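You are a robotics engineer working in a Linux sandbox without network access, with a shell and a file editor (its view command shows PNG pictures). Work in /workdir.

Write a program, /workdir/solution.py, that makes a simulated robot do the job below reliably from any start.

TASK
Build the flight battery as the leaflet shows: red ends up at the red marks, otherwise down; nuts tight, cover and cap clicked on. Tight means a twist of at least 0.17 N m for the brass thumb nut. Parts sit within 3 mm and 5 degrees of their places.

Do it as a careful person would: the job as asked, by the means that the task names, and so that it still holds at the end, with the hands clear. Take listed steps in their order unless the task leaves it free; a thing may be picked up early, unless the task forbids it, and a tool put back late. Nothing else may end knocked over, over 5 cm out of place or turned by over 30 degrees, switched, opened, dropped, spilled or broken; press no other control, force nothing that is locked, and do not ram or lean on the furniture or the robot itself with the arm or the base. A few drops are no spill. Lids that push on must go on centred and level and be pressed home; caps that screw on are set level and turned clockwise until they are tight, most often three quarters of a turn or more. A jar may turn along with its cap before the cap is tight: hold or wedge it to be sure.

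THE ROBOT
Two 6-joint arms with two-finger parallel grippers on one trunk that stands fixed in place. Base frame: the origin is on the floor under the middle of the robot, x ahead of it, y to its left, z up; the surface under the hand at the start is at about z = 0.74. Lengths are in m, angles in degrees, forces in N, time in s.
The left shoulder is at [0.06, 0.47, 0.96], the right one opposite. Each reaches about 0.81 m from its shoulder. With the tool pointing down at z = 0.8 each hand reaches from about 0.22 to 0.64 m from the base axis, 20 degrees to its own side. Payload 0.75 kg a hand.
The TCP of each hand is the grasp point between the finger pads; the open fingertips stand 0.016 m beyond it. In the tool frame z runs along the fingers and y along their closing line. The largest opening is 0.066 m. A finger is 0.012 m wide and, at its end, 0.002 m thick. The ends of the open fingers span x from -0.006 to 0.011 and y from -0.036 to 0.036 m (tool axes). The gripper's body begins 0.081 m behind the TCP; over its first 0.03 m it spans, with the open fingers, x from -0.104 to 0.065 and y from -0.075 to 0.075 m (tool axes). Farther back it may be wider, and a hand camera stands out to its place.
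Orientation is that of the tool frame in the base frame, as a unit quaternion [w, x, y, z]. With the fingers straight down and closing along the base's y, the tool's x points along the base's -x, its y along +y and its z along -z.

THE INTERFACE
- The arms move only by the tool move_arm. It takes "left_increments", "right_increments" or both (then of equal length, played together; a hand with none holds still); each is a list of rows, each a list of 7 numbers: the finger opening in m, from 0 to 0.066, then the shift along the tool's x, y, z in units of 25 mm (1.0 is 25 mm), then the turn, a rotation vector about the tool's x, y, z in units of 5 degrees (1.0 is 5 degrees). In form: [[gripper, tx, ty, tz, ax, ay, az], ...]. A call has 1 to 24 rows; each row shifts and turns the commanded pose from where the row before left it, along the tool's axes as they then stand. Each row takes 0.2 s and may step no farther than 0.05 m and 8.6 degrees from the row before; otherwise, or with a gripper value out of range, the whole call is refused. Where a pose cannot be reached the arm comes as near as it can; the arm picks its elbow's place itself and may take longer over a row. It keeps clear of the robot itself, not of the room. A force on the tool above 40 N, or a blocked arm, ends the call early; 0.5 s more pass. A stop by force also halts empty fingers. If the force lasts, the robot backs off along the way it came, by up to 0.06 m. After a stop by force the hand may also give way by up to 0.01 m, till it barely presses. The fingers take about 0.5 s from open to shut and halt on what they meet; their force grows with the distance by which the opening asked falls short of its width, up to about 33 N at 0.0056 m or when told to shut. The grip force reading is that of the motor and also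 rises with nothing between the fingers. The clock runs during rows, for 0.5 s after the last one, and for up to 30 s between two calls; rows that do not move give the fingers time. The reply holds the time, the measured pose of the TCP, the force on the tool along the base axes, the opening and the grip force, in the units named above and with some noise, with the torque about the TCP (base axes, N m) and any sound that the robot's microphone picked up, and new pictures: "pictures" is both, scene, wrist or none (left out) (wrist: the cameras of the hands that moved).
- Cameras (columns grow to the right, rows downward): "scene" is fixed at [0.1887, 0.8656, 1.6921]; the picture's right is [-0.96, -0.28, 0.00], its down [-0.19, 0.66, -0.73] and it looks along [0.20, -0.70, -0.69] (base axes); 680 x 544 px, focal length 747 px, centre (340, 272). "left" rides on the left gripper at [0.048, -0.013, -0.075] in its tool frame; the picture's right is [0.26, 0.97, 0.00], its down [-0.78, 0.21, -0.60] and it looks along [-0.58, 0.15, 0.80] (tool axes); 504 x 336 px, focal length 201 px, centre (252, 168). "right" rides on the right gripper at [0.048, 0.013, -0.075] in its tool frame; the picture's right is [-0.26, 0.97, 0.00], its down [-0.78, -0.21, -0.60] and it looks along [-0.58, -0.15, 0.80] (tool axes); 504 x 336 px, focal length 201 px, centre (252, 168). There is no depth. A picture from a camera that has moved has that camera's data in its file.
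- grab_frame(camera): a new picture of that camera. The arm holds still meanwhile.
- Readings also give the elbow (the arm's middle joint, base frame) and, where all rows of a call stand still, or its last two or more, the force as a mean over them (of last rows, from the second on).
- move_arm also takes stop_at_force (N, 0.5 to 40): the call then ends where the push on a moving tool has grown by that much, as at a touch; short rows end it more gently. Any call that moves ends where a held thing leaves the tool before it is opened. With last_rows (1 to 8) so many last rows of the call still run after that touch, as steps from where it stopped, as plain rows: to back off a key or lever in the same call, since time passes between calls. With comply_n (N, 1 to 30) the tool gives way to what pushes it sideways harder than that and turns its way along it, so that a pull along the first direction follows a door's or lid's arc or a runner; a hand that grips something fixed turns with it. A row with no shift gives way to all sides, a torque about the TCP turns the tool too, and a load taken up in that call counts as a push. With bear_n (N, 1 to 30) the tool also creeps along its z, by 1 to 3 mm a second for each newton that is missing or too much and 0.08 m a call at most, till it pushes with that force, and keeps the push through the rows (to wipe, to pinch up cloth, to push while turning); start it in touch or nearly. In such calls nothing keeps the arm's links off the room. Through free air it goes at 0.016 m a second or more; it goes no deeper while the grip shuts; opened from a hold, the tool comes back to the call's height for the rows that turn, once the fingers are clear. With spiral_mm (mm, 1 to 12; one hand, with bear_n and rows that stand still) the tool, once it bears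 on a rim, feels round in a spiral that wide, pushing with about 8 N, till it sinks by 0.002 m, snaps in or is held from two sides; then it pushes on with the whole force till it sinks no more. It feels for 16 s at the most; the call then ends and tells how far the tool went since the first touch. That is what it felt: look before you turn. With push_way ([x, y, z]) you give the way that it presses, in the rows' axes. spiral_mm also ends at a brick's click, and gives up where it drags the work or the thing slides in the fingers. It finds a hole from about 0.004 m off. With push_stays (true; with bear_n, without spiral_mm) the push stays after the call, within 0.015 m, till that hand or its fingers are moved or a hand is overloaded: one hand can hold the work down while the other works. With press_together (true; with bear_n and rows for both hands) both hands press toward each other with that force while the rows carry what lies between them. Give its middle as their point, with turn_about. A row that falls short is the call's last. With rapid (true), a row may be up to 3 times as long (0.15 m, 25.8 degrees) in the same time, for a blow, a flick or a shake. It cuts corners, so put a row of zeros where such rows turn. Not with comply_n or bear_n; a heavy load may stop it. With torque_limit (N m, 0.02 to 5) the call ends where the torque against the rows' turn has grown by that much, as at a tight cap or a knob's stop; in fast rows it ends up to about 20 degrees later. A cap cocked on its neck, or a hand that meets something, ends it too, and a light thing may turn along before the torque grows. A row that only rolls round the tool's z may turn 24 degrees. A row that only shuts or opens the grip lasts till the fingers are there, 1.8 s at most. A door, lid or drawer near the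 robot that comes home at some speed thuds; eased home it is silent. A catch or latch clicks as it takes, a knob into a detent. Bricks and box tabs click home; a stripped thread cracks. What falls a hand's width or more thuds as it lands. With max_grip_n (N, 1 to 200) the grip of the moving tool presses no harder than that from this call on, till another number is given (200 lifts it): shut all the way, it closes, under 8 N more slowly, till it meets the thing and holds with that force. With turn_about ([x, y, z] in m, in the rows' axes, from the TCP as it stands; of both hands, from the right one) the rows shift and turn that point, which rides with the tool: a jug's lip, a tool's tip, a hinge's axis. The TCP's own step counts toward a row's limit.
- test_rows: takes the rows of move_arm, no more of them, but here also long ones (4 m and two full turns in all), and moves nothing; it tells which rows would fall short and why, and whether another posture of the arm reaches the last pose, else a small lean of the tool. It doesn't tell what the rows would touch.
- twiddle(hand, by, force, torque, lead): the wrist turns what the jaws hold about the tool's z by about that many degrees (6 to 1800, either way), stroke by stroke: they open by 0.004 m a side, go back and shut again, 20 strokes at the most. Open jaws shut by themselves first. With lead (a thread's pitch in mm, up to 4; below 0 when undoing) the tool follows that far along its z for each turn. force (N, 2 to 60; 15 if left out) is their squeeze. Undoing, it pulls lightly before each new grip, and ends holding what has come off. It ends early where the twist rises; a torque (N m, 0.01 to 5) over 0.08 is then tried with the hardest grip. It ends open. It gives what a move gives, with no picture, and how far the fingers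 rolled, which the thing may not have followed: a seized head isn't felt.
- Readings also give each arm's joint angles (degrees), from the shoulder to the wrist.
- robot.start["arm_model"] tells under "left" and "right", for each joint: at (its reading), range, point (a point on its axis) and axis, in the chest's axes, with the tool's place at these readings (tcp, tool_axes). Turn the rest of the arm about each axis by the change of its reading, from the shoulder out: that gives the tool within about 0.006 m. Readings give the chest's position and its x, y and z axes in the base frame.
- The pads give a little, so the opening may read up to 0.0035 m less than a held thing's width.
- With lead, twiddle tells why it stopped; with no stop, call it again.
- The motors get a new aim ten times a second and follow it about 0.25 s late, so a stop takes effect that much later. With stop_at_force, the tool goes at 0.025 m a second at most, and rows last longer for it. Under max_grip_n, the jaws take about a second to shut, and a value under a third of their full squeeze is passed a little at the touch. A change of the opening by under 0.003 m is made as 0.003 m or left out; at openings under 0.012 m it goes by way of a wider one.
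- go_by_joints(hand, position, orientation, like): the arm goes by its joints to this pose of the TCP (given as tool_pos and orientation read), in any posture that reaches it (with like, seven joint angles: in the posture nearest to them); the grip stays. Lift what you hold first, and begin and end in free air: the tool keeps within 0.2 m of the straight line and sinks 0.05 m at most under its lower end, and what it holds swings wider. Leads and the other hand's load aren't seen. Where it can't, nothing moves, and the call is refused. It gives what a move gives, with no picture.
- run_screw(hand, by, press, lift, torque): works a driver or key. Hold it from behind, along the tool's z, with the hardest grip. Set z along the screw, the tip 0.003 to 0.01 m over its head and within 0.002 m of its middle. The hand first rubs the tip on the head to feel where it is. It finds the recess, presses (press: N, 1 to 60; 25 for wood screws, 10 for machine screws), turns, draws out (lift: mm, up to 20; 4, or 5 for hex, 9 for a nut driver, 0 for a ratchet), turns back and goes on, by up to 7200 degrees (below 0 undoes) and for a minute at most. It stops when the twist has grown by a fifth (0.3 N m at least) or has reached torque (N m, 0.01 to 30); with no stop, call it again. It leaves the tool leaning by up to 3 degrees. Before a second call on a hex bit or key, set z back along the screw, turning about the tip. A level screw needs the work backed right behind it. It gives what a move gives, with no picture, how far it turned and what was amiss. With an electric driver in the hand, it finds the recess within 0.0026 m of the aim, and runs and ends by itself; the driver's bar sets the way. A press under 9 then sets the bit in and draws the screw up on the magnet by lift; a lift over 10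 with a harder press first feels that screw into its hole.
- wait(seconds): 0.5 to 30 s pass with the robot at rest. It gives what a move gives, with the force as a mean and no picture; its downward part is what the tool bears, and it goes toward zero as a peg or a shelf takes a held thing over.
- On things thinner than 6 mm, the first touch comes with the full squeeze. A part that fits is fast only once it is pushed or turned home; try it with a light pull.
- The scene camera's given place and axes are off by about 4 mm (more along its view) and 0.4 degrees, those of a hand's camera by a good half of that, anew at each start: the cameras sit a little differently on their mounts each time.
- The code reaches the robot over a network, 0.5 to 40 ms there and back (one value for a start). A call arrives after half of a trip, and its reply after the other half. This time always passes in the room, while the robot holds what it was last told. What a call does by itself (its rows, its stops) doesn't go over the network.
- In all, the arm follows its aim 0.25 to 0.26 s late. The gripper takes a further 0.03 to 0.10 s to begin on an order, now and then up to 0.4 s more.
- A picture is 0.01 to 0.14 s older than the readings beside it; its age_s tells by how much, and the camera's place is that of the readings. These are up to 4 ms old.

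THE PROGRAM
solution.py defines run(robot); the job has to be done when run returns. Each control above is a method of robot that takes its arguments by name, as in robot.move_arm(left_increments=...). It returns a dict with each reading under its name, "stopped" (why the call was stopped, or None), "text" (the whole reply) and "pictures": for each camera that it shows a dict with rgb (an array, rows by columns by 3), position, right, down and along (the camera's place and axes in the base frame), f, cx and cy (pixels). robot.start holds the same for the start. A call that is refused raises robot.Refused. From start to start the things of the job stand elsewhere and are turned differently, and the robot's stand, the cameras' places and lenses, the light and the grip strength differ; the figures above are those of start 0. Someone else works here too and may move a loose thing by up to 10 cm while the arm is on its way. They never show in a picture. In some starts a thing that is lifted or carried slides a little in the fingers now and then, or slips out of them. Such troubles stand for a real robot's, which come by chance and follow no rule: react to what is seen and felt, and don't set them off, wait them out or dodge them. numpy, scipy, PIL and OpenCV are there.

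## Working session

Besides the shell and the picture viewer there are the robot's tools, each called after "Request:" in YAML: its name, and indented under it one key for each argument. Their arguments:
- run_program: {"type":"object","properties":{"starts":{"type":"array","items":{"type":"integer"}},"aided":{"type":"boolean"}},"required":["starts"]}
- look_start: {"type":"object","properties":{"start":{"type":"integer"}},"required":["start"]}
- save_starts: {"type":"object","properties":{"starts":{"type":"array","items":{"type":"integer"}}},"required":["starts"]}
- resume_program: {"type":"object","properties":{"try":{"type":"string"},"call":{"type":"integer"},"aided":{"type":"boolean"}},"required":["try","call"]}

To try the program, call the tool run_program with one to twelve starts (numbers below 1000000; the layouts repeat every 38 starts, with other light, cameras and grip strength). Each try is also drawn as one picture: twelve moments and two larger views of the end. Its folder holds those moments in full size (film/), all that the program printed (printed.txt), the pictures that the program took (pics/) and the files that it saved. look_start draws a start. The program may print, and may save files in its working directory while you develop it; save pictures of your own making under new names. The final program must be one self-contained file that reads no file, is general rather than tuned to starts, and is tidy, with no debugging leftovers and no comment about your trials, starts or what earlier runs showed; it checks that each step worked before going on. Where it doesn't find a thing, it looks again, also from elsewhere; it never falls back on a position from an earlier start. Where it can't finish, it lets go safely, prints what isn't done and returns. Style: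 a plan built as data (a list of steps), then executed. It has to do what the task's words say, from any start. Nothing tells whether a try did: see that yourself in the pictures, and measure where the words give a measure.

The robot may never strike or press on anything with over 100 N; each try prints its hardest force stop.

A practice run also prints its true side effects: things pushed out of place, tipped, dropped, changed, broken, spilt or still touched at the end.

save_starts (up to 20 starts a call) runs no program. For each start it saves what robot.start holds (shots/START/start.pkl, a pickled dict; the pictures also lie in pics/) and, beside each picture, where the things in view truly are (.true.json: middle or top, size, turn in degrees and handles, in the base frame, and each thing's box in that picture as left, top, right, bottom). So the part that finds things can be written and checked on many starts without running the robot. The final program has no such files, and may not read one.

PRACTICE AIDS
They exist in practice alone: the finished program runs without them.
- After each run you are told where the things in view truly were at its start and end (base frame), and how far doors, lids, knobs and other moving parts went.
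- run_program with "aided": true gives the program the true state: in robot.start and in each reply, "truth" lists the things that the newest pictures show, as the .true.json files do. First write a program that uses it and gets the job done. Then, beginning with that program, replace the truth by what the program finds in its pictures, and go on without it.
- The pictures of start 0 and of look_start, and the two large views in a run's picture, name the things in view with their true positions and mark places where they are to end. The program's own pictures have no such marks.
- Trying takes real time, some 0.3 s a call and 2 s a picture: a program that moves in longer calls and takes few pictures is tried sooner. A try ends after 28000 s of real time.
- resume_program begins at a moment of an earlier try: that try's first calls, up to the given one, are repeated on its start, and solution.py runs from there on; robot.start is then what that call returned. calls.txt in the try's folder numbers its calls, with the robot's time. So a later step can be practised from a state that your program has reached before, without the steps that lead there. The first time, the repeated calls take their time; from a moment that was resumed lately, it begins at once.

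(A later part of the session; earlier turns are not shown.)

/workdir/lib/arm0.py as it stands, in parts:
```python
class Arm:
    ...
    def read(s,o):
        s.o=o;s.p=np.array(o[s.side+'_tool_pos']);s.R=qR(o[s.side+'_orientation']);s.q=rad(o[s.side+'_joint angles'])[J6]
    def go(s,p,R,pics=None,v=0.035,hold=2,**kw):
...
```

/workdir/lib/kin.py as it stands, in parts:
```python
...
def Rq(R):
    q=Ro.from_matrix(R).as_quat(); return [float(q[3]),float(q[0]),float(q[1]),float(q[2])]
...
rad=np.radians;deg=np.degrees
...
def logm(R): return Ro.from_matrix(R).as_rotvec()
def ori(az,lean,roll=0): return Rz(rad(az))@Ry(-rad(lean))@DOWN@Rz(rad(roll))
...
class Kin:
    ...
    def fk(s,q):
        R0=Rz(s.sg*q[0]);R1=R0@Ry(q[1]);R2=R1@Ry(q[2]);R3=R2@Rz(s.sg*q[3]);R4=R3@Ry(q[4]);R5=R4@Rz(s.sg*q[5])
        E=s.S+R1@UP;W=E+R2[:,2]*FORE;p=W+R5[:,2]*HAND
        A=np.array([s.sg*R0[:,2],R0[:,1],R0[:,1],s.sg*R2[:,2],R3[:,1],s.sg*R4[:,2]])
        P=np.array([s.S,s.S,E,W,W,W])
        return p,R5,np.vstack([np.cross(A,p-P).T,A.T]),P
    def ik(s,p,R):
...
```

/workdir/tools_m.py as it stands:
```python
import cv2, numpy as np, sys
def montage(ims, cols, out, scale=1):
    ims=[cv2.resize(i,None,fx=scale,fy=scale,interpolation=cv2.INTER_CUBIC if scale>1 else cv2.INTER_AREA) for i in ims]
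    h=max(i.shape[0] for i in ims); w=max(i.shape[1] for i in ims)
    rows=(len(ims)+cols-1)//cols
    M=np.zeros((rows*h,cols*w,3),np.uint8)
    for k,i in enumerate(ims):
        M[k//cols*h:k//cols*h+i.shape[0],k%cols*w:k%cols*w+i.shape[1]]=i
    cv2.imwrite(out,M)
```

View /workdir/v/a.png

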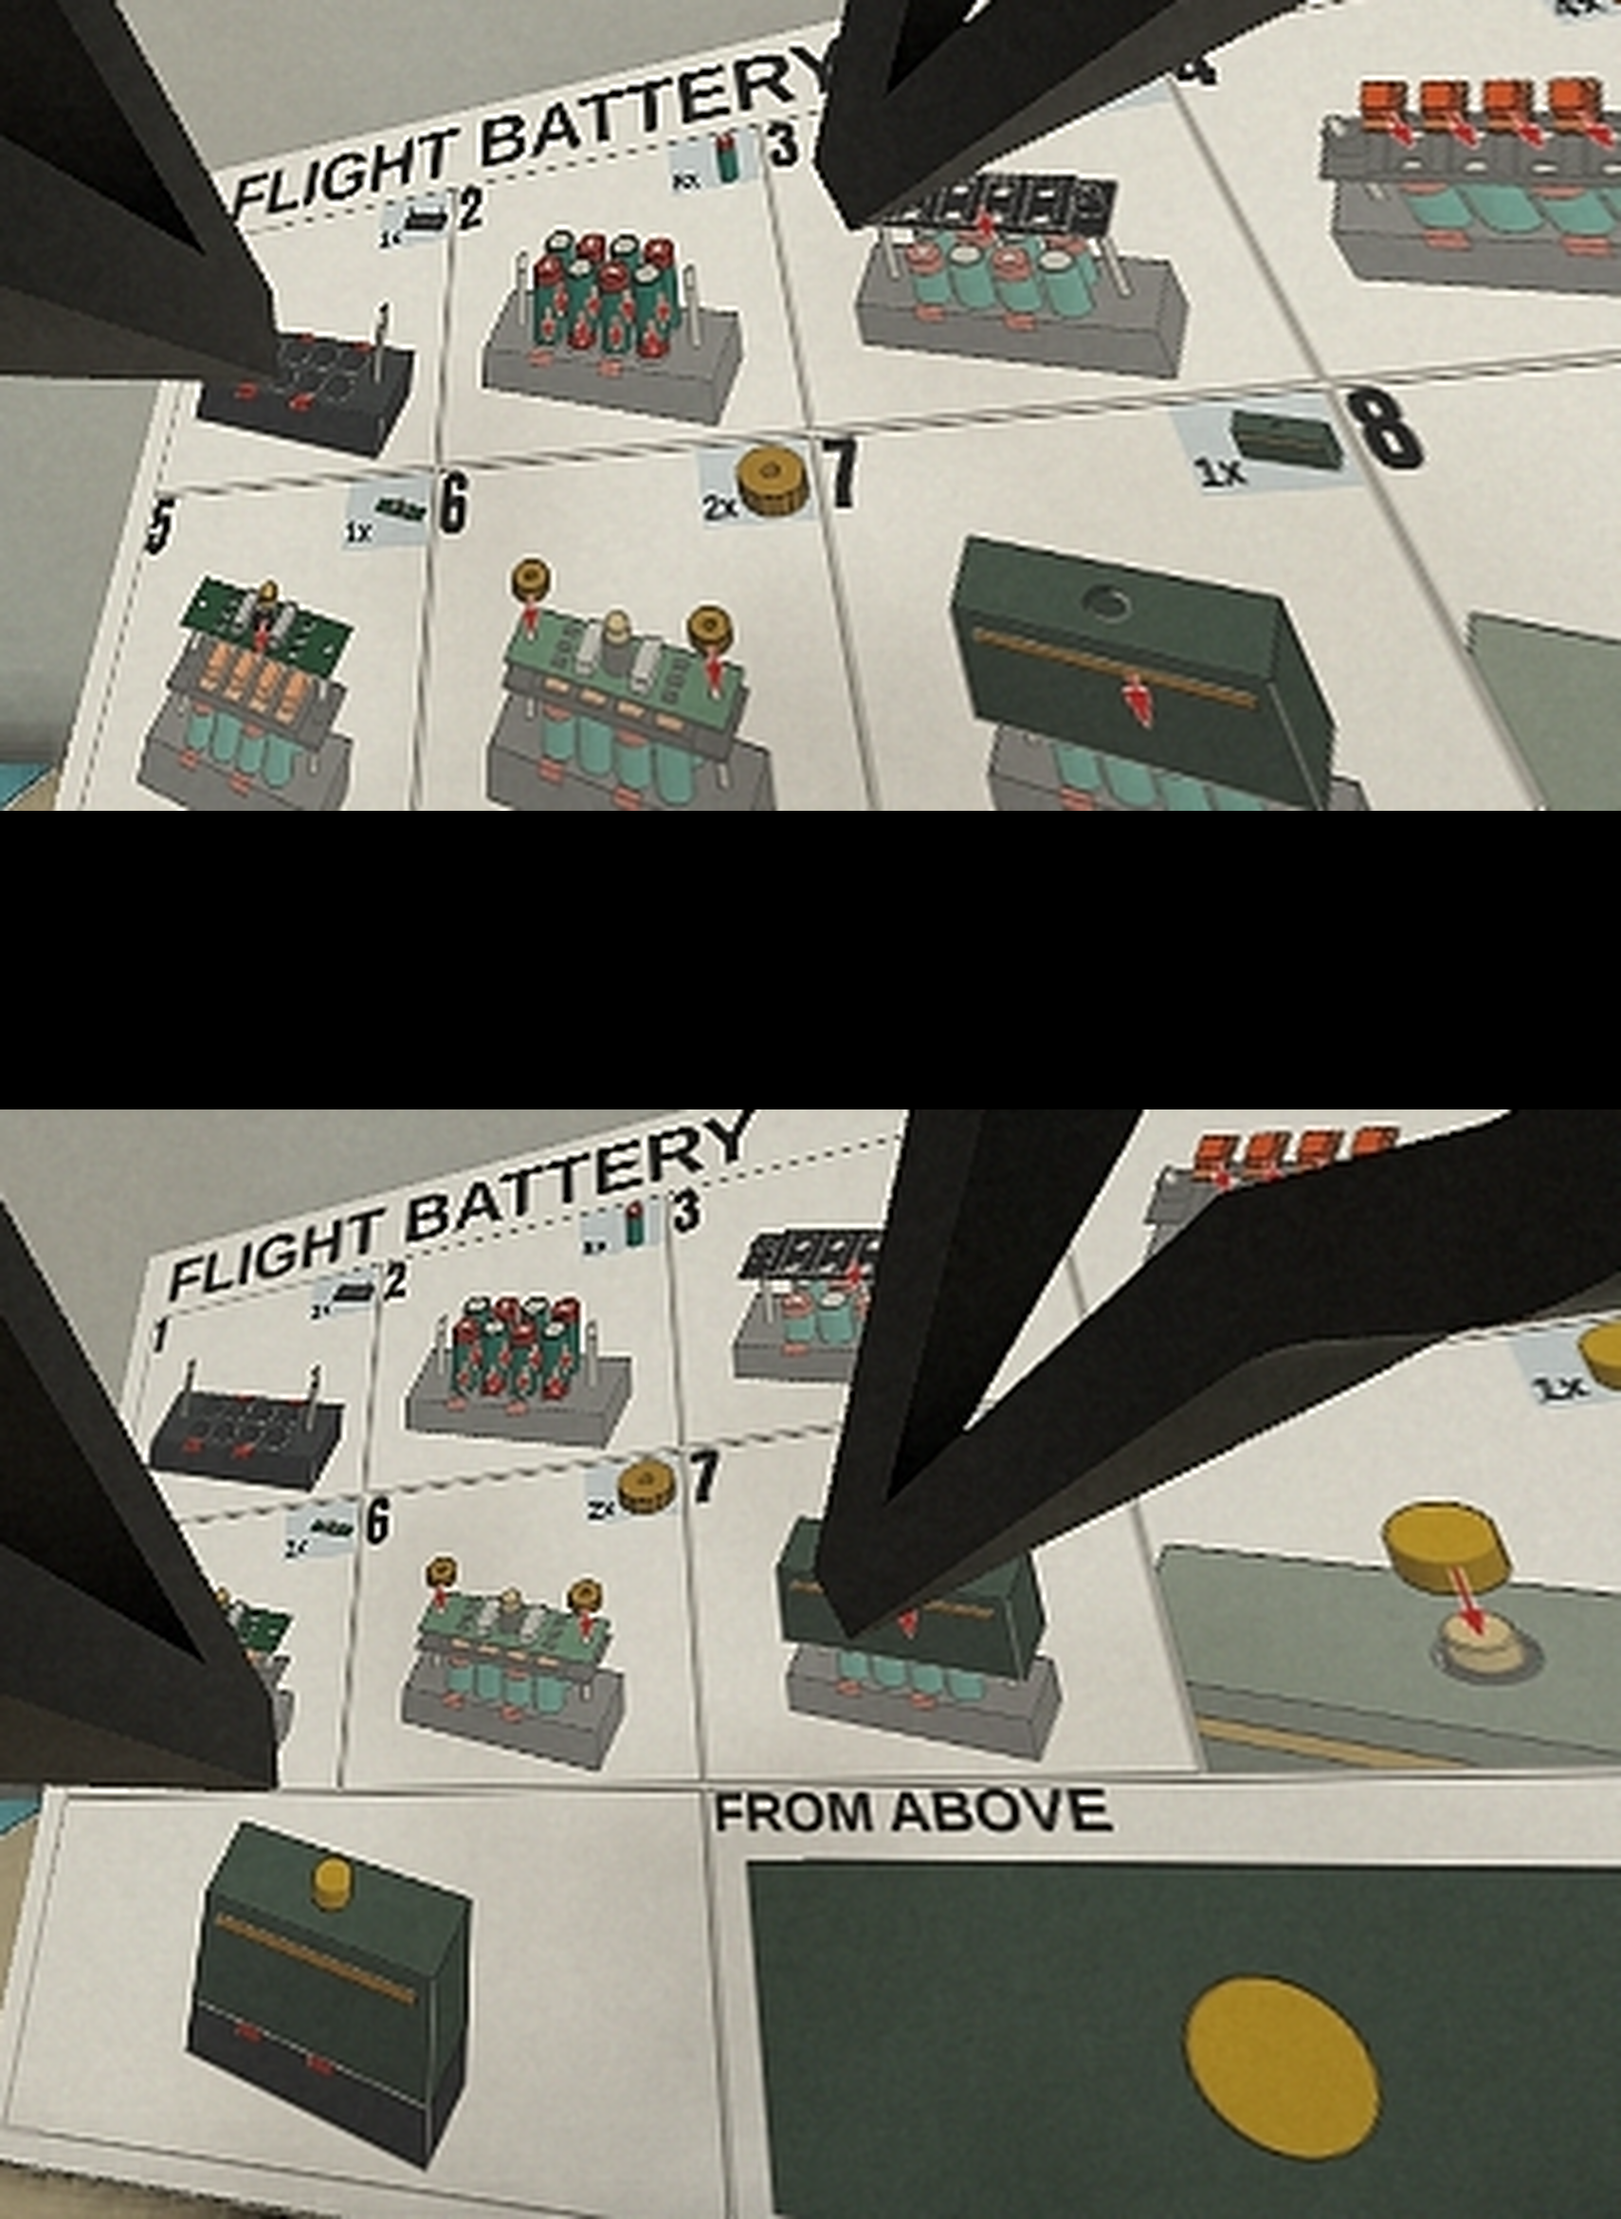

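View /workdir/v/b.png

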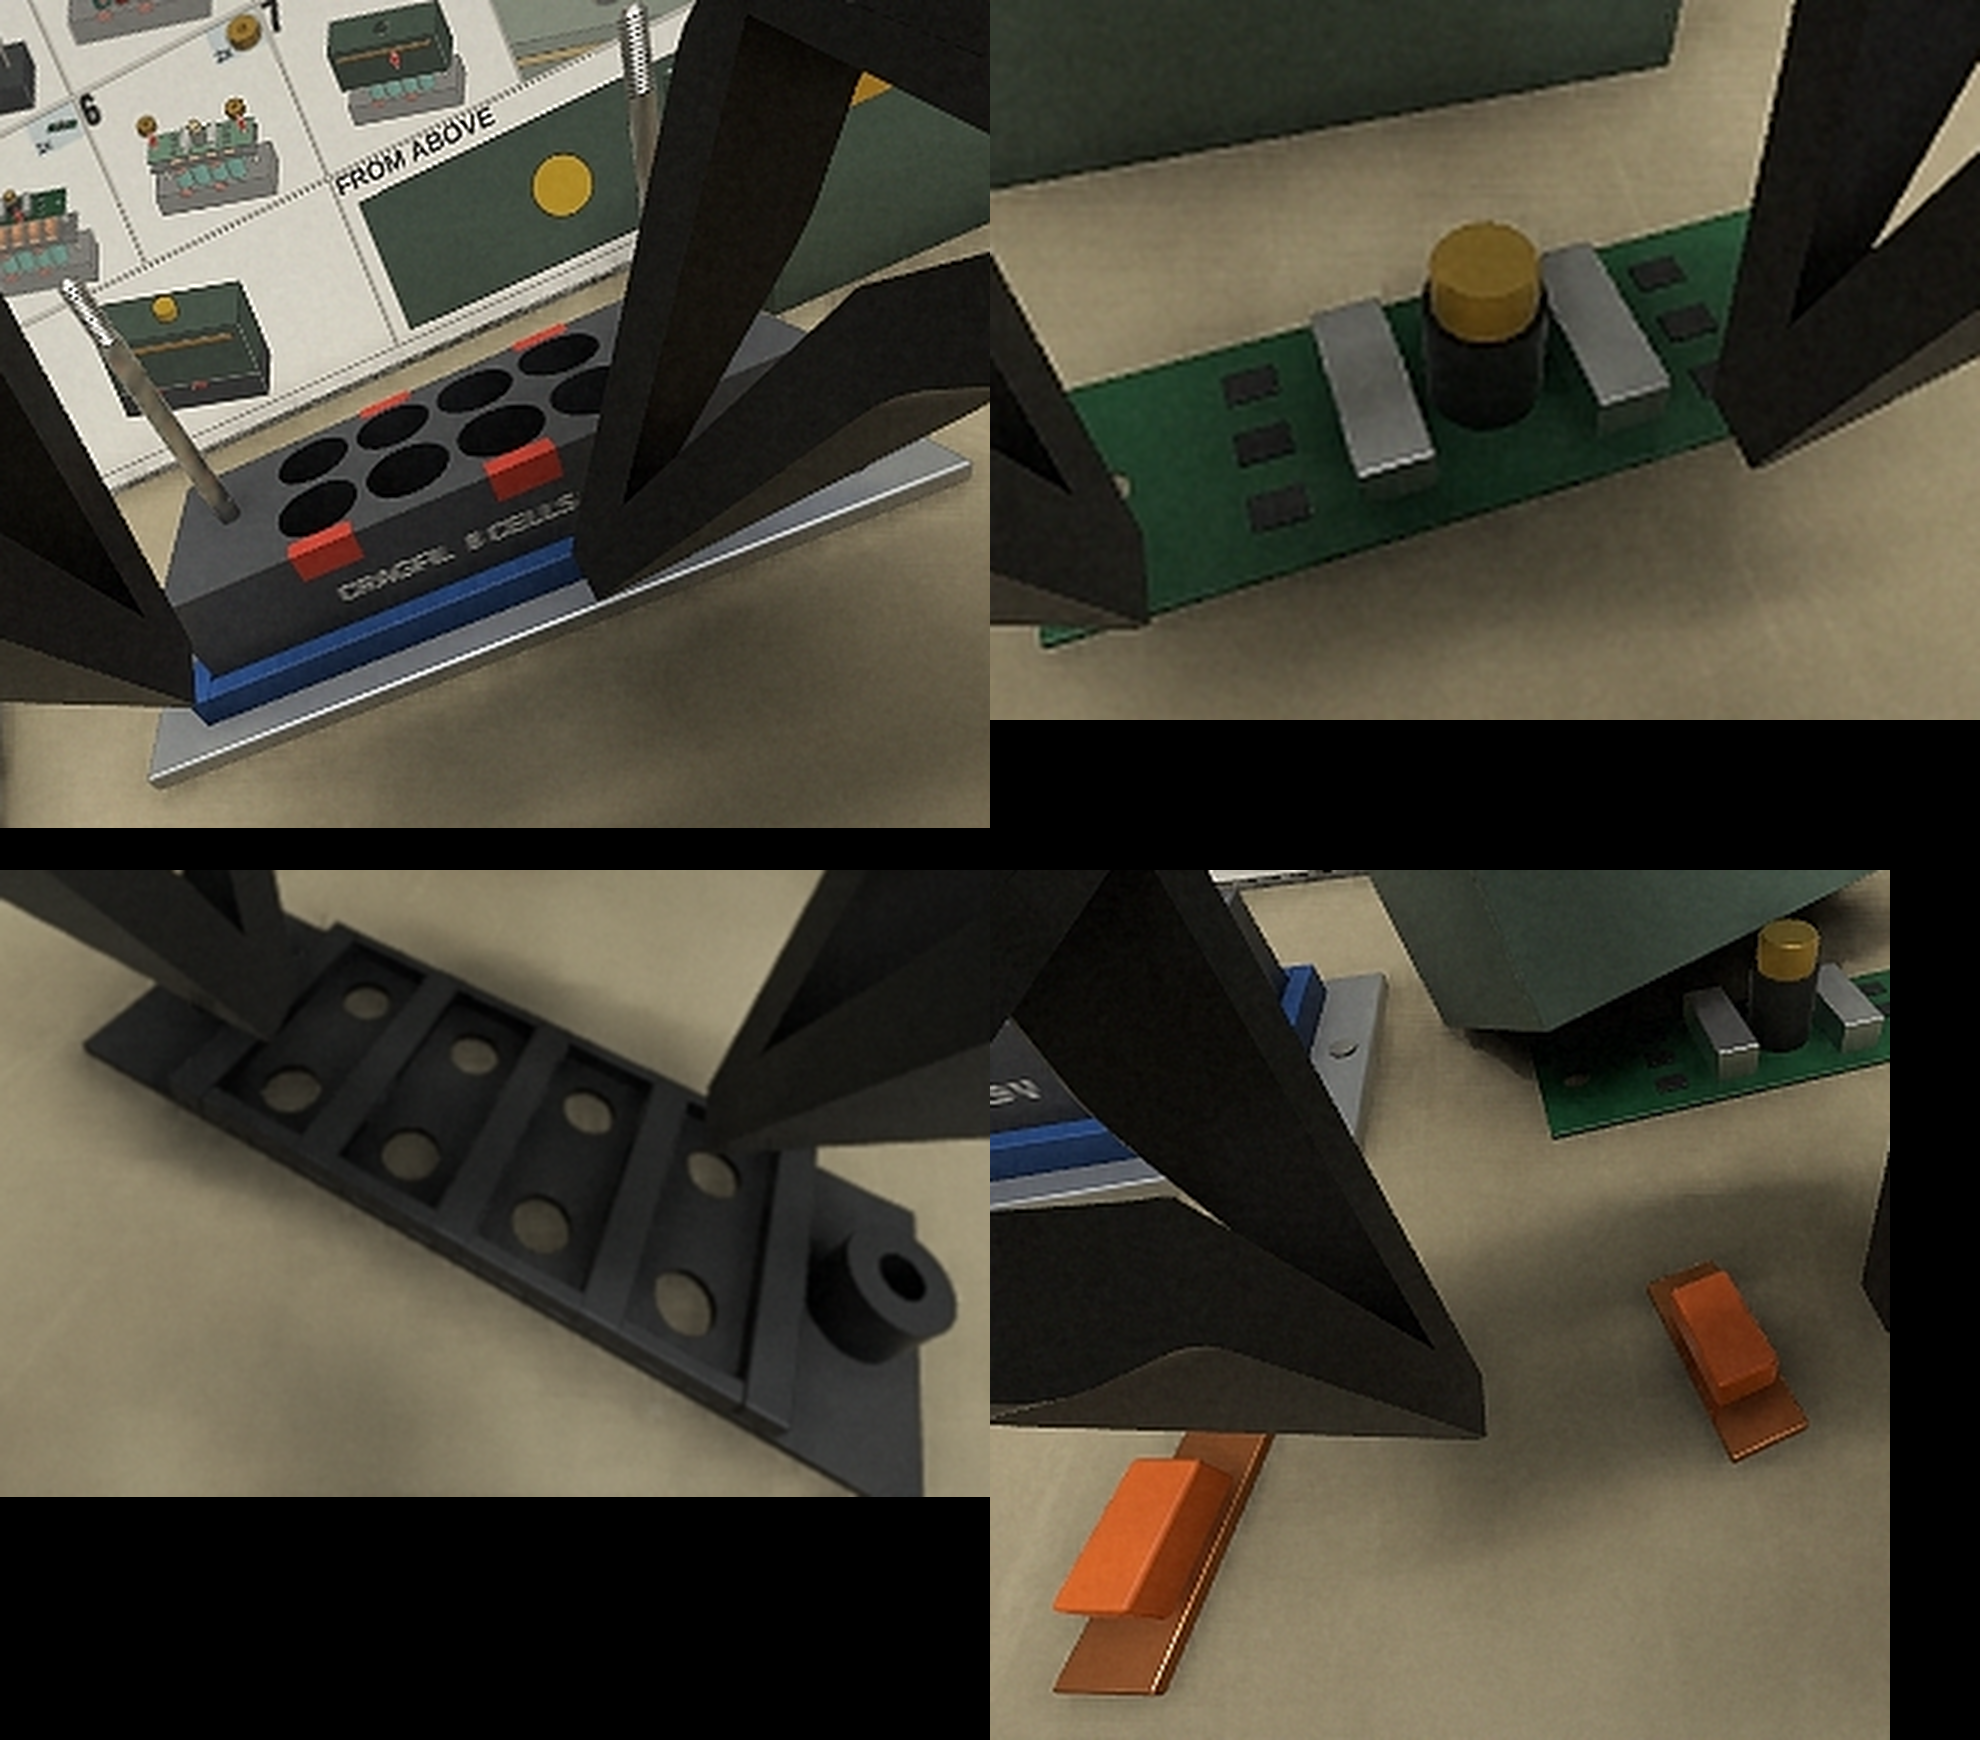

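```bash
cd /workdir; cat > ex.py <<'E'
import pickle
LOG=[]
def step(A,q1,n=1,hold=1,pics=None,**kw):
    q0=A.qc;rows=[]
    for i in range(1,n+1):
        p1,R1=A.k.fk(q0+(q1-q0)*i/n)[:2]
        rows.append([A.g,*(A.cR.T@(p1-A.cp)/0.025),*(deg(logm(A.cR.T@R1))/5)])
        A.cp,A.cR=p1,R1
    rows+=[[A.g,0,0,0,0,0,0]]*hold
    A.qc=q1.copy()
    if pics: kw['pictures']=pics
    o=A.r.move_arm(**{A.side+'_increments':[list(map(float,r)) for r in rows]},**kw);A.read(o)
    LOG.append(dict(side=A.side,qc=q1.copy(),o={k:v for k,v in o.items() if k!='truth'}))
    return o
def gj(A,p,R):
    o=A.r.go_by_joints(hand=A.side,position=list(p),orientation=Rq(R));A.read(o)
    A.cp=np.array(p,float);A.cR=R.copy();A.qc=A.k.ik(p,R)
    print('gj',(A.p-p)*1000,deg(A.q-A.qc),o['time_s'],o['text'][:200])
    step(A,A.qc);print('  after',(A.p-p)*1000,deg(A.q-A.qc))
def run(robot):
    np.set_printoptions(precision=2,suppress=True,linewidth=200)
    for side,sg in (('right',1),('left',-1)):
        A=Arm(robot,side)
        gj(A,[0.45,-0.15*sg,0.95],ori(40*sg,20))
        gj(A,[0.52,-0.02-0.05*sg,0.91],ori(42*sg,22))
        for j in range(6):
            for d in ([0.5]*5+[-0.25]*12+[0.1]*5 if side=='right' else [2.5,-1,-1,-1,-1,1,1,1]):
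                q=A.qc.copy();q[j]+=rad(d)*(0.5 if j==0 else 1)*(-1 if j==1 else 1)
                o=step(A,q,pics='wrist' if side=='right' else None)
                print(j,deg(A.qc[j]).round(2),deg(A.q-A.qc),A.p*1000,o[side+'_force'])
        for i in range(3):
            o=robot.wait(seconds=5);A.read(o);print('wait',deg(A.q-A.qc),A.p*1000)
        A.go([0.35,-0.25*sg,1.0],ori(30*sg,0))
    pickle.dump(LOG,open('log.pkl','wb'))
E
cat lib/kin.py lib/arm0.py ex.py > solution.py
```

```text
(no output)
```

Request:
run_program:
  starts: [0]

```text
start 0: the program ran to its end; ended at 214 s after 196 calls; force stops 0; side effects: none; picture: runs/006_start0/film.png
truly, at the start (base frame, m): round cell middle [0.47, 0.285, 0.781], turned 112.0 degrees; round cell middle [0.517, 0.304, 0.781], turned 112.0 degrees; round cell middle [0.489, 0.239, 0.781], turned 112.0 degrees; round cell middle [0.536, 0.257, 0.781], turned 112.0 degrees; round cell middle [0.508, 0.192, 0.781], turned 112.0 degrees; round cell middle [0.554, 0.211, 0.781], turned 112.0 degrees; round cell middle [0.527, 0.146, 0.781], turned 112.0 degrees; round cell middle [0.573, 0.165, 0.781], turned 112.0 degrees; link frame middle [0.654, 0.259, 0.748], turned -97.0 degrees; copper link middle [0.441, -0.114, 0.746], turned -103.0 degrees; copper link middle [0.456, -0.213, 0.746], turned -78.0 degrees; copper link middle [0.357, -0.18, 0.746], turned -128.0 degrees; copper link middle [0.404, -0.354, 0.746], turned -99.0 degrees; balance board middle [0.557, -0.256, 0.756], turned -85.0 degrees; brass thumb nut middle [0.487, -0.383, 0.747], turned -71.0 degrees; brass thumb nut middle [0.612, -0.416, 0.747], turned -109.0 degrees
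truly, at the end (base frame, m): round cell middle [0.47, 0.285, 0.781], turned 112.0 degrees; round cell middle [0.517, 0.304, 0.781], turned 112.0 degrees; round cell middle [0.489, 0.239, 0.781], turned 112.0 degrees; round cell middle [0.536, 0.257, 0.781], turned 112.0 degrees; round cell middle [0.508, 0.192, 0.781], turned 112.0 degrees; round cell middle [0.554, 0.211, 0.781], turned 112.0 degrees; round cell middle [0.527, 0.146, 0.781], turned 112.0 degrees; round cell middle [0.573, 0.165, 0.781], turned 112.0 degrees; link frame middle [0.654, 0.259, 0.748], turned -97.0 degrees; copper link middle [0.441, -0.114, 0.746], turned -103.0 degrees; copper link middle [0.456, -0.213, 0.746], turned -78.0 degrees; copper link middle [0.357, -0.18, 0.746], turned -128.0 degrees; copper link middle [0.404, -0.354, 0.746], turned -99.0 degrees; balance board middle [0.557, -0.256, 0.756], turned -85.0 degrees; brass thumb nut middle [0.487, -0.383, 0.747], turned -71.0 degrees; brass thumb nut middle [0.612, -0.416, 0.747], turned -109.0 degrees
[512.5  28.1 898.6] [10.6, -11.7, -0.8]
2 47.72 [-0.11  1.88  0.48  0.02 -0.07  0.13] [509.6  30.2 892.4] [14.0, -12.4, 0.1]
3 1.68 [-0.11  1.88  0.38 -0.18  0.73  0.13] [502.9  26.5 892.3] [-4.0, 4.1, -3.8]
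3 0.68 [-0.11  1.88  0.28  0.22  0.73  0.03] [504.6  27.5 893.2] [-4.8, 4.0, -2.7]
3 -0.32 [-0.11  1.88  0.28  0.22  0.23 -0.07] [508.   28.7 894.1] [7.0, -7.7, -1.1]
3 -1.32 [-0.11  1.88  0.28  0.22  0.53 -0.07] [509.5  31.5 893.9] [4.6, -3.6, -1.5]
3 -2.32 [-0.11  1.88  0.68  0.02 -0.17 -0.07] [512.5  33.4 892.3] [9.6, -8.6, -1.6]
3 -1.32 [-0.11  1.88  0.58 -0.38  0.03 -0.07] [510.9  32.4 892.5] [9.2, -8.7, -0.8]
3 -0.32 [-0.11  1.88  0.18 -0.28  0.53 -0.07] [508.7  30.  895. ] [6.7, -5.6, -1.2]
3 0.68 [-0.11  1.78  0.08 -0.08  0.83 -0.07] [505.6  27.7 894.9] [-6.4, 6.1, -3.5]
4 66.37 [-0.11  1.78  0.78 -0.08 -0.27 -0.07] [500.1  32.6 889.5] [10.7, -10.5, -0.9]
4 65.37 [-0.11  1.78  0.78 -0.08  0.23 -0.07] [501.2  31.5 890.3] [-0.2, 2.3, -3.5]
4 64.37 [-0.11  1.78  0.48 -0.08  0.33 -0.07] [504.3  28.9 893.2] [11.6, -11.3, -0.7]
4 63.37 [-0.11  1.78  0.48 -0.08  0.73 -0.07] [505.8  27.1 894.2] [0.5, 1.0, -1.9]
4 62.37 [-0.11  1.78  0.28 -0.08  0.73 -0.07] [508.6  24.2 896.9] [1.6, -1.6, -0.7]
4 63.37 [-0.11  1.78  0.28 -0.28  0.13 -0.07] [508.   25.7 896.4] [10.1, -9.2, 0.1]
4 64.37 [-0.11  1.78  0.68 -0.18  0.13 -0.07] [504.5  28.4 892.9] [5.0, -5.0, -2.2]
4 65.37 [-0.11  1.68  0.78  0.02  0.03 -0.07] [501.7  30.6 891.6] [5.0, -4.9, -1.2]
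5 4.67 [-0.11  1.68  0.78  0.02  0.03 -0.47] [501.7  30.6 891.7] [3.5, -3.1, -2.0]
5 3.67 [-0.11  1.68  0.48 -0.18  0.43  0.33] [502.   31.2 893. ] [2.3, -2.9, -1.5]
5 2.67 [-0.01  1.68  0.48 -0.18  0.23  0.73] [502.5  30.7 893.3] [1.4, -1.8, -0.8]
5 1.67 [-0.01  1.68  0.48 -0.18  0.03  0.53] [502.7  30.4 893.4] [6.9, -7.8, -0.3]
5 0.67 [-0.01  1.68  0.38 -0.28  0.43  0.43] [502.4  31.1 894. ] [0.1, -0.6, -1.2]
5 1.67 [-0.01  1.68  0.78 -0.28 -0.37 -0.27] [502.9  30.4 892.2] [11.6, -11.0, -1.0]
5 2.67 [-0.01  1.68  0.78 -0.18  0.13 -0.37] [501.7  31.2 892. ] [1.6, -0.8, -1.7]
5 3.67 [-0.01  1.58  0.78  0.12  0.03 -0.47] [501.1  30.2 892.1] [2.5, -1.5, -1.3]
wait [-0.01  1.58  0.68  0.02  0.13 -0.37] [501.3  30.4 893.2]
wait [-0.01  1.48  0.68  0.02  0.13 -0.37] [501.5  30.1 894.1]
wait [-0.01  1.48  0.68  0.02  0.13 -0.27] [501.3  30.2 894.5]
left cmd [0.35 0.25 1.  ] err [-0.3 -0.7 -9. ] [ 0.77  1.1  -0.38] None t 214.3 real 1.6 [7.3, -5.6, 1.3] [37.3  3.2 99.4  0.  78.8  6.9] [ 0.12  1.25  0.2   0.   -0.05 -0.28]
```

```bash
cd /workdir; d=$(ls -d runs/* | tail -1); echo $d; ls $d; head -150 $d/printed.txt | cut -c1-130 | awk 'NR<80 || NR%2==0'
```

```text
runs/006_start0
calls.txt
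film
film.png
log.pkl
pics
printed.txt
solution.py
gj [-2.4 -0.5 -5.4] [ 0.13  0.52  0.12 -0.11  0.45  0.48] 1.5 time_s: 1.5
left_tool_pos: [0.3166, 0.7254, 1.0107]
left_orientation: [-0.01, -0.001, 1.0, -0.01]
left_force: [-2.6, -1.5, -1.2]
left_wrist_torque: [0.03, -0.06, -0.03]
left_grip_width: 0.066
left_fin
  after [-2.3 -0.5 -5.8] [ 0.13  0.52  0.12 -0.11  0.45  0.48]
gj [ -1.9  -5.8 -12.2] [-0.37  0.49  1.12  0.1   0.08 -0.08] 3.7 time_s: 3.7
left_tool_pos: [0.3167, 0.7255, 1.0108]
left_orientation: [-0.01, -0.001, 1.0, -0.01]
left_force: [-0.8, -1.7, -1.2]
left_wrist_torque: [0.08, -0.06, 0.01]
left_grip_width: 0.066
left_fing
  after [ -1.7  -5.5 -12.6] [-0.37  0.59  1.02  0.1   0.08 -0.08]
0 41.12 [-0.32  0.69  0.92  0.1   0.08 -0.08] [516.8 -73.6 896.9] [-8.5, -7.9, -0.4]
0 41.37 [-0.27  0.69  0.92 -0.    0.18 -0.08] [514.7 -71.1 897.3] [-5.8, -6.0, 0.7]
0 41.62 [-0.22  0.69  0.62 -0.1   0.28  0.12] [513.  -68.7 897.9] [-10.8, -9.2, -0.7]
0 41.87 [-0.27  0.69  0.62  0.1  -0.02  0.12] [512.  -66.1 898.1] [-0.4, -0.4, 2.7]
0 42.12 [-0.22  0.69  0.72  0.1  -0.02  0.12] [509.9 -63.5 898.3] [-3.1, -3.2, 1.0]
0 42.0 [-0.1   0.69  0.62  0.1  -0.02  0.12] [509.8 -63.5 898.3] [-3.0, -3.0, 0.0]
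0 41.87 [ 0.03  0.69  0.62  0.1  -0.02  0.12] [509.7 -63.5 898.2] [-1.9, -1.0, 1.9]
0 41.75 [ 0.15  0.79  0.62  0.2  -0.02  0.02] [509.7 -63.4 898.1] [-5.3, -4.6, -0.6]
0 41.62 [ 0.28  0.79  0.62  0.2  -0.02 -0.08] [510.  -63.7 898.1] [-1.1, -0.8, 1.7]
0 41.5 [ 0.4   0.79  0.62 -0.   -0.12 -0.08] [510.7 -64.3 897.9] [2.5, 2.9, 2.6]
0 41.37 [ 0.33  0.79  0.72 -0.   -0.12 -0.08] [512.2 -65.6 897.8] [1.5, 0.8, 0.5]
0 41.25 [ 0.35  0.79  0.72 -0.   -0.12 -0.08] [512.7 -66.6 897.8] [-1.5, -1.2, 1.3]
0 41.12 [ 0.38  0.79  0.62 -0.    0.38 -0.08] [512.2 -68.1 897.1] [-10.0, -7.9, -0.3]
0 41.0 [ 0.3   0.79  0.52 -0.    0.48 -0.08] [513.5 -69.5 897.3] [-10.1, -9.3, -0.7]
0 40.87 [ 0.23  0.79  0.52 -0.    0.48 -0.08] [514.7 -70.9 897.5] [-5.6, -4.5, -0.1]
0 40.75 [ 0.25  0.79  0.52 -0.1   0.28 -0.08] [516.5 -71.8 897.7] [-0.2, 0.4, 1.4]
0 40.62 [ 0.28  0.79  0.52 -0.    0.18 -0.08] [517.3 -72.2 897.5] [-0.8, 0.5, 2.0]
0 40.67 [ 0.23  0.79  0.52 -0.    0.18 -0.08] [517.3 -72.2 897.4] [-0.2, 0.4, 1.1]
0 40.72 [ 0.18  0.89  0.52 -0.    0.18 -0.08] [517.3 -72.3 897.3] [-0.6, 0.5, 2.4]
0 40.77 [ 0.03  0.89  0.52 -0.    0.18 -0.08] [517.4 -72.3 897.2] [-1.6, -2.7, 0.4]
0 40.82 [-0.02  0.89  0.52 -0.    0.18 -0.08] [517.4 -72.3 897.2] [-1.7, -1.5, 0.4]
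0 40.87 [-0.07  0.89  0.52 -0.    0.18 -0.08] [517.3 -72.4 897.1] [1.7, 1.2, 1.7]
1 39.91 [-0.07  1.39  0.62 -0.   -0.12 -0.08] [518.2 -72.  897.2] [7.8, 7.0, 0.3]
1 39.41 [ 0.03  1.89  0.62 -0.    0.18 -0.08] [517.1 -72.6 896.9] [0.7, -0.6, -3.0]
1 38.91 [ 0.03  2.19  0.62 -0.4   0.28  0.02] [517.6 -73.6 898.9] [7.7, 5.4, -3.1]
1 38.41 [ 0.03  2.39  0.62 -0.4   0.38  0.02] [517.4 -73.4 901.4] [1.5, 1.4, -5.7]
1 37.91 [ 0.03  1.99  0.62 -0.1   0.08  0.02] [518.4 -72.  911.2] [8.2, 6.6, -1.8]
1 38.16 [ 0.03  1.74  0.52 -0.1   0.48  0.02] [517.8 -72.4 910.8] [-0.9, -0.7, -2.1]
1 38.41 [ 0.03  1.49  0.52 -0.1   0.08  0.02] [518.4 -71.8 911.6] [3.0, 2.3, -0.2]
1 38.66 [ 0.03  1.24  0.52 -0.1  -0.02  0.02] [518.6 -71.6 911.7] [4.5, 2.7, -0.4]
1 38.91 [ 0.03  0.99  0.52 -0.3   0.18  0.02] [518.6 -72.2 911.6] [-2.6, -1.3, 0.3]
1 39.16 [ 0.03  0.74  0.62 -0.3  -0.02  0.02] [518.9 -72.  911.7] [1.1, 0.3, 2.4]
1 39.41 [ 0.03  0.49  0.52 -0.3   0.18  0.02] [518.6 -72.3 911.3] [-2.7, -2.5, 1.0]
1 39.66 [ 0.03  0.64  0.52 -0.2   0.38  0.02] [517.7 -72.4 907.6] [-8.3, -6.4, -0.2]
1 39.91 [ 0.03  0.39  0.62 -0.2   0.08  0.02] [518.3 -71.9 907.7] [0.7, 0.5, 3.7]
1 40.16 [ 0.03  0.54  0.62 -0.    0.28  0.02] [517.4 -72.2 903.3] [-6.1, -4.5, 1.8]
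1 40.41 [ 0.03  0.49  0.62 -0.    0.18  0.02] [517.5 -72.2 901.1] [-2.4, -3.7, 3.2]
1 40.66 [ 0.03  0.34  0.62 -0.   -0.12  0.02] [518.1 -71.8 900.1] [-0.4, 0.1, 2.6]
1 40.91 [ 0.03  0.59  0.72 -0.2   0.18  0.02] [516.8 -73.3 894.4] [-5.3, -5.2, 1.0]
1 40.81 [ 0.03  0.69  0.72 -0.2   0.18  0.02] [516.8 -73.3 894.3] [-2.3, -2.3, 1.1]
1 40.71 [ 0.03  0.79  0.62 -0.2   0.38  0.02] [516.4 -73.7 894. ] [-8.9, -8.7, -0.7]
1 40.61 [ 0.03  0.89  0.62 -0.    0.38  0.02] [516.2 -73.  894. ] [-8.8, -7.0, -0.3]
1 40.51 [ 0.03  0.99  0.62 -0.    0.38  0.02] [516.1 -73.  894. ] [-8.2, -6.6, -1.3]
1 40.41 [ 0.03  1.09  0.62 -0.   -0.02  0.02] [516.9 -72.3 894.4] [4.4, 4.0, 0.2]
2 60.58 [ 0.03  1.09  0.32 -0.    0.08  0.02] [516.3 -73.3 892.9] [0.3, 0.7, -0.2]
2 61.08 [ 0.03  1.09  0.32 -0.   -0.02  0.02] [514.7 -74.6 889.9] [4.9, 3.8, 1.6]
2 61.58 [ 0.03  1.09  0.42 -0.   -0.02  0.02] [512.9 -76.3 886.3] [6.3, 5.5, 2.1]
2 62.08 [ 0.03  1.09  0.02 -0.    0.08  0.02] [512.5 -76.5 886. ] [3.3, 2.8, 1.7]
2 62.58 [ 0.03  1.09 -0.08 -0.2   0.38  0.02] [510.8 -79.1 883.2] [-0.4, -0.4, 1.3]
2 62.33 [ 0.03  1.09  0.37 -0.1  -0.12  0.02] [510.8 -78.2 882.1] [5.1, 3.8, 2.1]
2 62.08 [ 0.03  1.09  0.62 -0.    0.18  0.02] [510.3 -78.6 881.8] [-4.9, -3.4, -0.6]
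2 61.83 [ 0.03  1.09  0.77 -0.    0.08  0.02] [510.5 -78.2 882.7] [-0.6, -0.4, 0.7]
2 61.58 [ 0.03  1.09  0.72 -0.    0.28  0.02] [511.  -77.6 883.8] [-8.1, -6.3, -1.9]
2 61.33 [ 0.03  1.09  0.47 -0.    0.38  0.02] [512.4 -76.4 886.9] [-7.8, -7.4, -1.9]
2 61.08 [ 0.03  1.09  0.72 -0.    0.28  0.02] [512.8 -76.1 887.2] [-5.0, -4.4, -0.5]
2 60.83 [ 0.03  1.09  0.67 -0.    0.38  0.02] [513.5 -75.7 888.3] [-7.8, -6.0, -1.6]
2 60.58 [ 0.03  1.19  0.42 -0.    0.48  0.02] [514.8 -74.2 891.4] [-9.3, -7.2, -1.3]
2 60.33 [ 0.03  1.19  0.67 -0.    0.48  0.02] [515.  -74.  891.7] [-7.1, -6.4, -1.1]
2 60.08 [ 0.03  1.19  0.32 -0.    0.68  0.02] [516.6 -72.8 895.2] [-2.6, -2.1, 0.3]
2 59.83 [ 0.03  1.19  0.47 -0.    0.58  0.02] [516.8 -72.6 895.4] [-6.7, -5.8, -0.7]
2 59.58 [ 0.03  1.19  0.32 -0.    0.38  0.02] [518.8 -70.7 898.6] [1.1, 2.4, -0.1]
2 59.68 [ 0.03  1.19  0.32 -0.    0.08  0.02] [519.2 -70.3 898.5] [4.2, 4.3, 2.2]
2 59.78 [ 0.03  1.19  0.42 -0.   -0.02  0.02] [518.6 -70.8 896.9] [7.0, 6.4, 1.0]
2 59.88 [ 0.03  1.19  0.32 -0.2  -0.02  0.02] [518.8 -71.2 896.8] [0.7, -0.4, -0.4]
2 60.08 [ 0.03  1.09  0.72 -0.2  -0.32  0.02] [517.7 -72.4 893.4] [7.5, 6.6, 1.0]
3 1.5 [ 0.03  1.19  0.62 -0.1   0.18  0.02] [514.5 -70.8 893.6] [-2.7, -2.8, -0.9]
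3 2.5 [ 0.03  1.19  0.22 -0.2   0.28  0.02] [514.2 -67.6 896.4] [5.1, 4.3, 1.6]
3 2.75 [0.03 1.19 0.22 0.15 0.48 0.02] [512.4 -66.8 896.1] [-3.7, -3.4, 0.3]
3 2.25 [0.03 1.19 0.42 0.15 0.18 0.02] [513.4 -67.8 894.9] [-2.4, -3.2, 0.3]
3 1.75 [ 0.03  1.19  0.42 -0.25  0.18  0.02] [515.2 -69.5 894.8] [-2.9, -3.8, 0.4]
3 1.25 [0.03 1.19 0.42 0.15 0.38 0.02] [515.3 -70.3 894.8] [-6.1, -6.0, -2.2]
3 0.75 [0.03 1.19 0.42 0.25 0.18 0.02] [516.4 -70.6 894.9] [-0.2, -0.5, -0.7]
3 0.25 [0.03 1.19 0.42 0.05 0.28 0.02] [517.3 -72.5 894.9] [-1.7, -3.0, -0.1]
3 0.1 [ 0.03  1.19  0.42 -0.1   0.08  0.02] [518.2 -73.  895. ] [2.2, 1.3, 1.1]
3 0.3 [ 0.03  1.19  0.42 -0.3   0.08  0.02] [518.1 -72.7 895. ] [1.8, 2.1, 0.8]
3 0.5 [ 0.03  1.19  0.42 -0.5   0.08  0.02] [518.  -72.7 894.9] [1.6, 1.9, 0.1]
4 58.52 [ 0.03  1.19  0.52 -0.    0.08  0.02] [514.6 -74.  893.2] [1.6, 2.2, -0.3]
4 59.52 [ 0.03  1.19  0.42 -0.3   0.08  0.02] [512.9 -76.4 893. ] [-0.4, 0.2, 0.2]
4 59.77 [ 0.03  1.19  0.32 -0.1   0.43  0.02] [511.2 -77.1 892.4] [-3.4, -2.8, 0.0]
4 59.27 [ 0.03  1.19  0.32 -0.1   0.53  0.02] [512.1 -76.3 892.9] [1.3, 1.4, 0.9]
4 58.77 [ 0.03  1.19  0.32 -0.1   0.43  0.02] [513.3 -74.8 893.4] [-3.9, -3.5, -1.4]
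4 58.27 [ 0.03  1.19  0.22 -0.1   0.53  0.02] [515.3 -73.7 894.9] [0.0, 0.0, 1.3]
4 57.77 [ 0.03  1.19  0.22 -0.1   0.43  0.02] [516.5 -72.2 895.4] [-3.7, -2.6, 0.6]
4 57.27 [ 0.03  1.19  0.22 -0.1   0.43  0.02] [517.8 -71.1 896.1] [-2.7, -2.6, -1.0]
4 57.12 [ 0.03  1.19  0.12 -0.1   0.08  0.02] [519.1 -69.7 897.4] [5.2, 4.2, 1.4]
4 57.32 [ 0.03  1.19 -0.08 -0.1   0.58  0.02] [518.  -70.8 897.1] [-5.1, -4.8, -0.7]
4 57.52 [ 0.13  1.19 -0.08 -0.1   0.28  0.02] [518.2 -70.6 897.1] [-0.8, -0.7, 1.2]
5 -0.32 [ 0.13  1.19 -0.08 -0.3   0.48 -0.18] [518.1 -71.8 896.7] [-8.3, -6.8, 0.1]
5 0.68 [ 0.13  1.19  0.02 -0.5   0.18  0.02] [519.1 -71.4 896.8] [4.1, 3.0, 1.7]
5 0.93 [ 0.13  1.29 -0.08 -0.3   0.48  0.27] [517.9 -71.5 896.5] [-2.0, -1.9, 0.3]
5 0.43 [ 0.13  1.29 -0.08 -0.1   0.28  0.47] [518.  -70.8 896.7] [2.7, 2.0, 0.9]
5 -0.07 [ 0.13  1.29  0.02 -0.1   0.28  0.77] [517.9 -70.8 896.5] [0.2, 0.8, 0.6]
5 -0.57 [ 0.13  1.29  0.02 -0.1   0.28  0.77] [517.8 -70.9 896.4] [0.6, 0.8, 1.1]
5 -1.07 [ 0.13  1.29  0.02 -0.1   0.28  0.57] [517.7 -71.  896.1] [4.2, 3.4, 2.0]
5 -1.57 [ 0.13  1.29  0.02 -0.1   0.28  0.47] [517.7 -71.  896. ] [-3.0, -1.3, 0.8]
5 -1.72 [ 0.13  1.29  0.02 -0.1   0.28  0.22] [517.7 -71.1 896. ] [-2.4, -1.8, -0.2]
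5 -1.52 [ 0.13  1.29  0.02 -0.2   0.38  0.02] [517.9 -71.4 895.8] [-5.2, -5.1, -0.3]
5 -1.32 [ 0.13  1.29  0.02 -0.2   0.48  0.02] [517.5 -71.7 895.9] [-1.5, -0.5, 0.5]
wait [ 0.13  1.29  0.02 -0.2   0.48  0.02] [517.6 -71.6 895.8]
```

```bash
cd /workdir; cat > lib/devutil.py <<'E'
import json,cv2,numpy as np,pickle,glob
def loadpic(path):
    d=json.load(open(path[:-4]+'.json'))
    p={k:(np.array(v) if isinstance(v,list) else v) for k,v in d.items()}
    p['rgb']=cv2.imread(path)[...,::-1].copy()
    return p
def grid(path,x0,y0,x1,y1,s,gain=1.0,step=10):
    im=cv2.imread(path) if isinstance(path,str) else path
    im=im[y0:y1,x0:x1]
    im=(255*(im/255.)**(1/gain)).astype('u1')
    im=cv2.resize(im,None,fx=s,fy=s,interpolation=cv2.INTER_CUBIC)
    for x in range(-(-x0//step)*step,x1,step):
        X=int((x-x0)*s);cv2.line(im,(X,0),(X,8),(0,255,255))
        if x%(2*step)==0: cv2.putText(im,str(x),(X-10,20),0,0.4,(0,255,255))
    for y in range(-(-y0//step)*step,y1,step):
        Y=int((y-y0)*s);cv2.line(im,(0,Y),(8,Y),(0,255,255))
        if y%(2*step)==0: cv2.putText(im,str(y),(10,Y+4),0,0.4,(0,255,255))
    return im
E
python3 -c "
import sys;sys.path.insert(0,'lib')
from devutil import *
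from tools_m import *
b='runs/005_start0/pics/'
montage([grid(b+'018_right.png',70,30,320,180,4,1.4),grid(b+'001_right.png',130,0,380,150,4,1.4),grid(b+'011_right.png',200,10,450,160,4,1.4),grid(b+'013_right.png',160,60,410,210,4,1.4)],2,'v/a.png')
"
```

```text
(no output)
```

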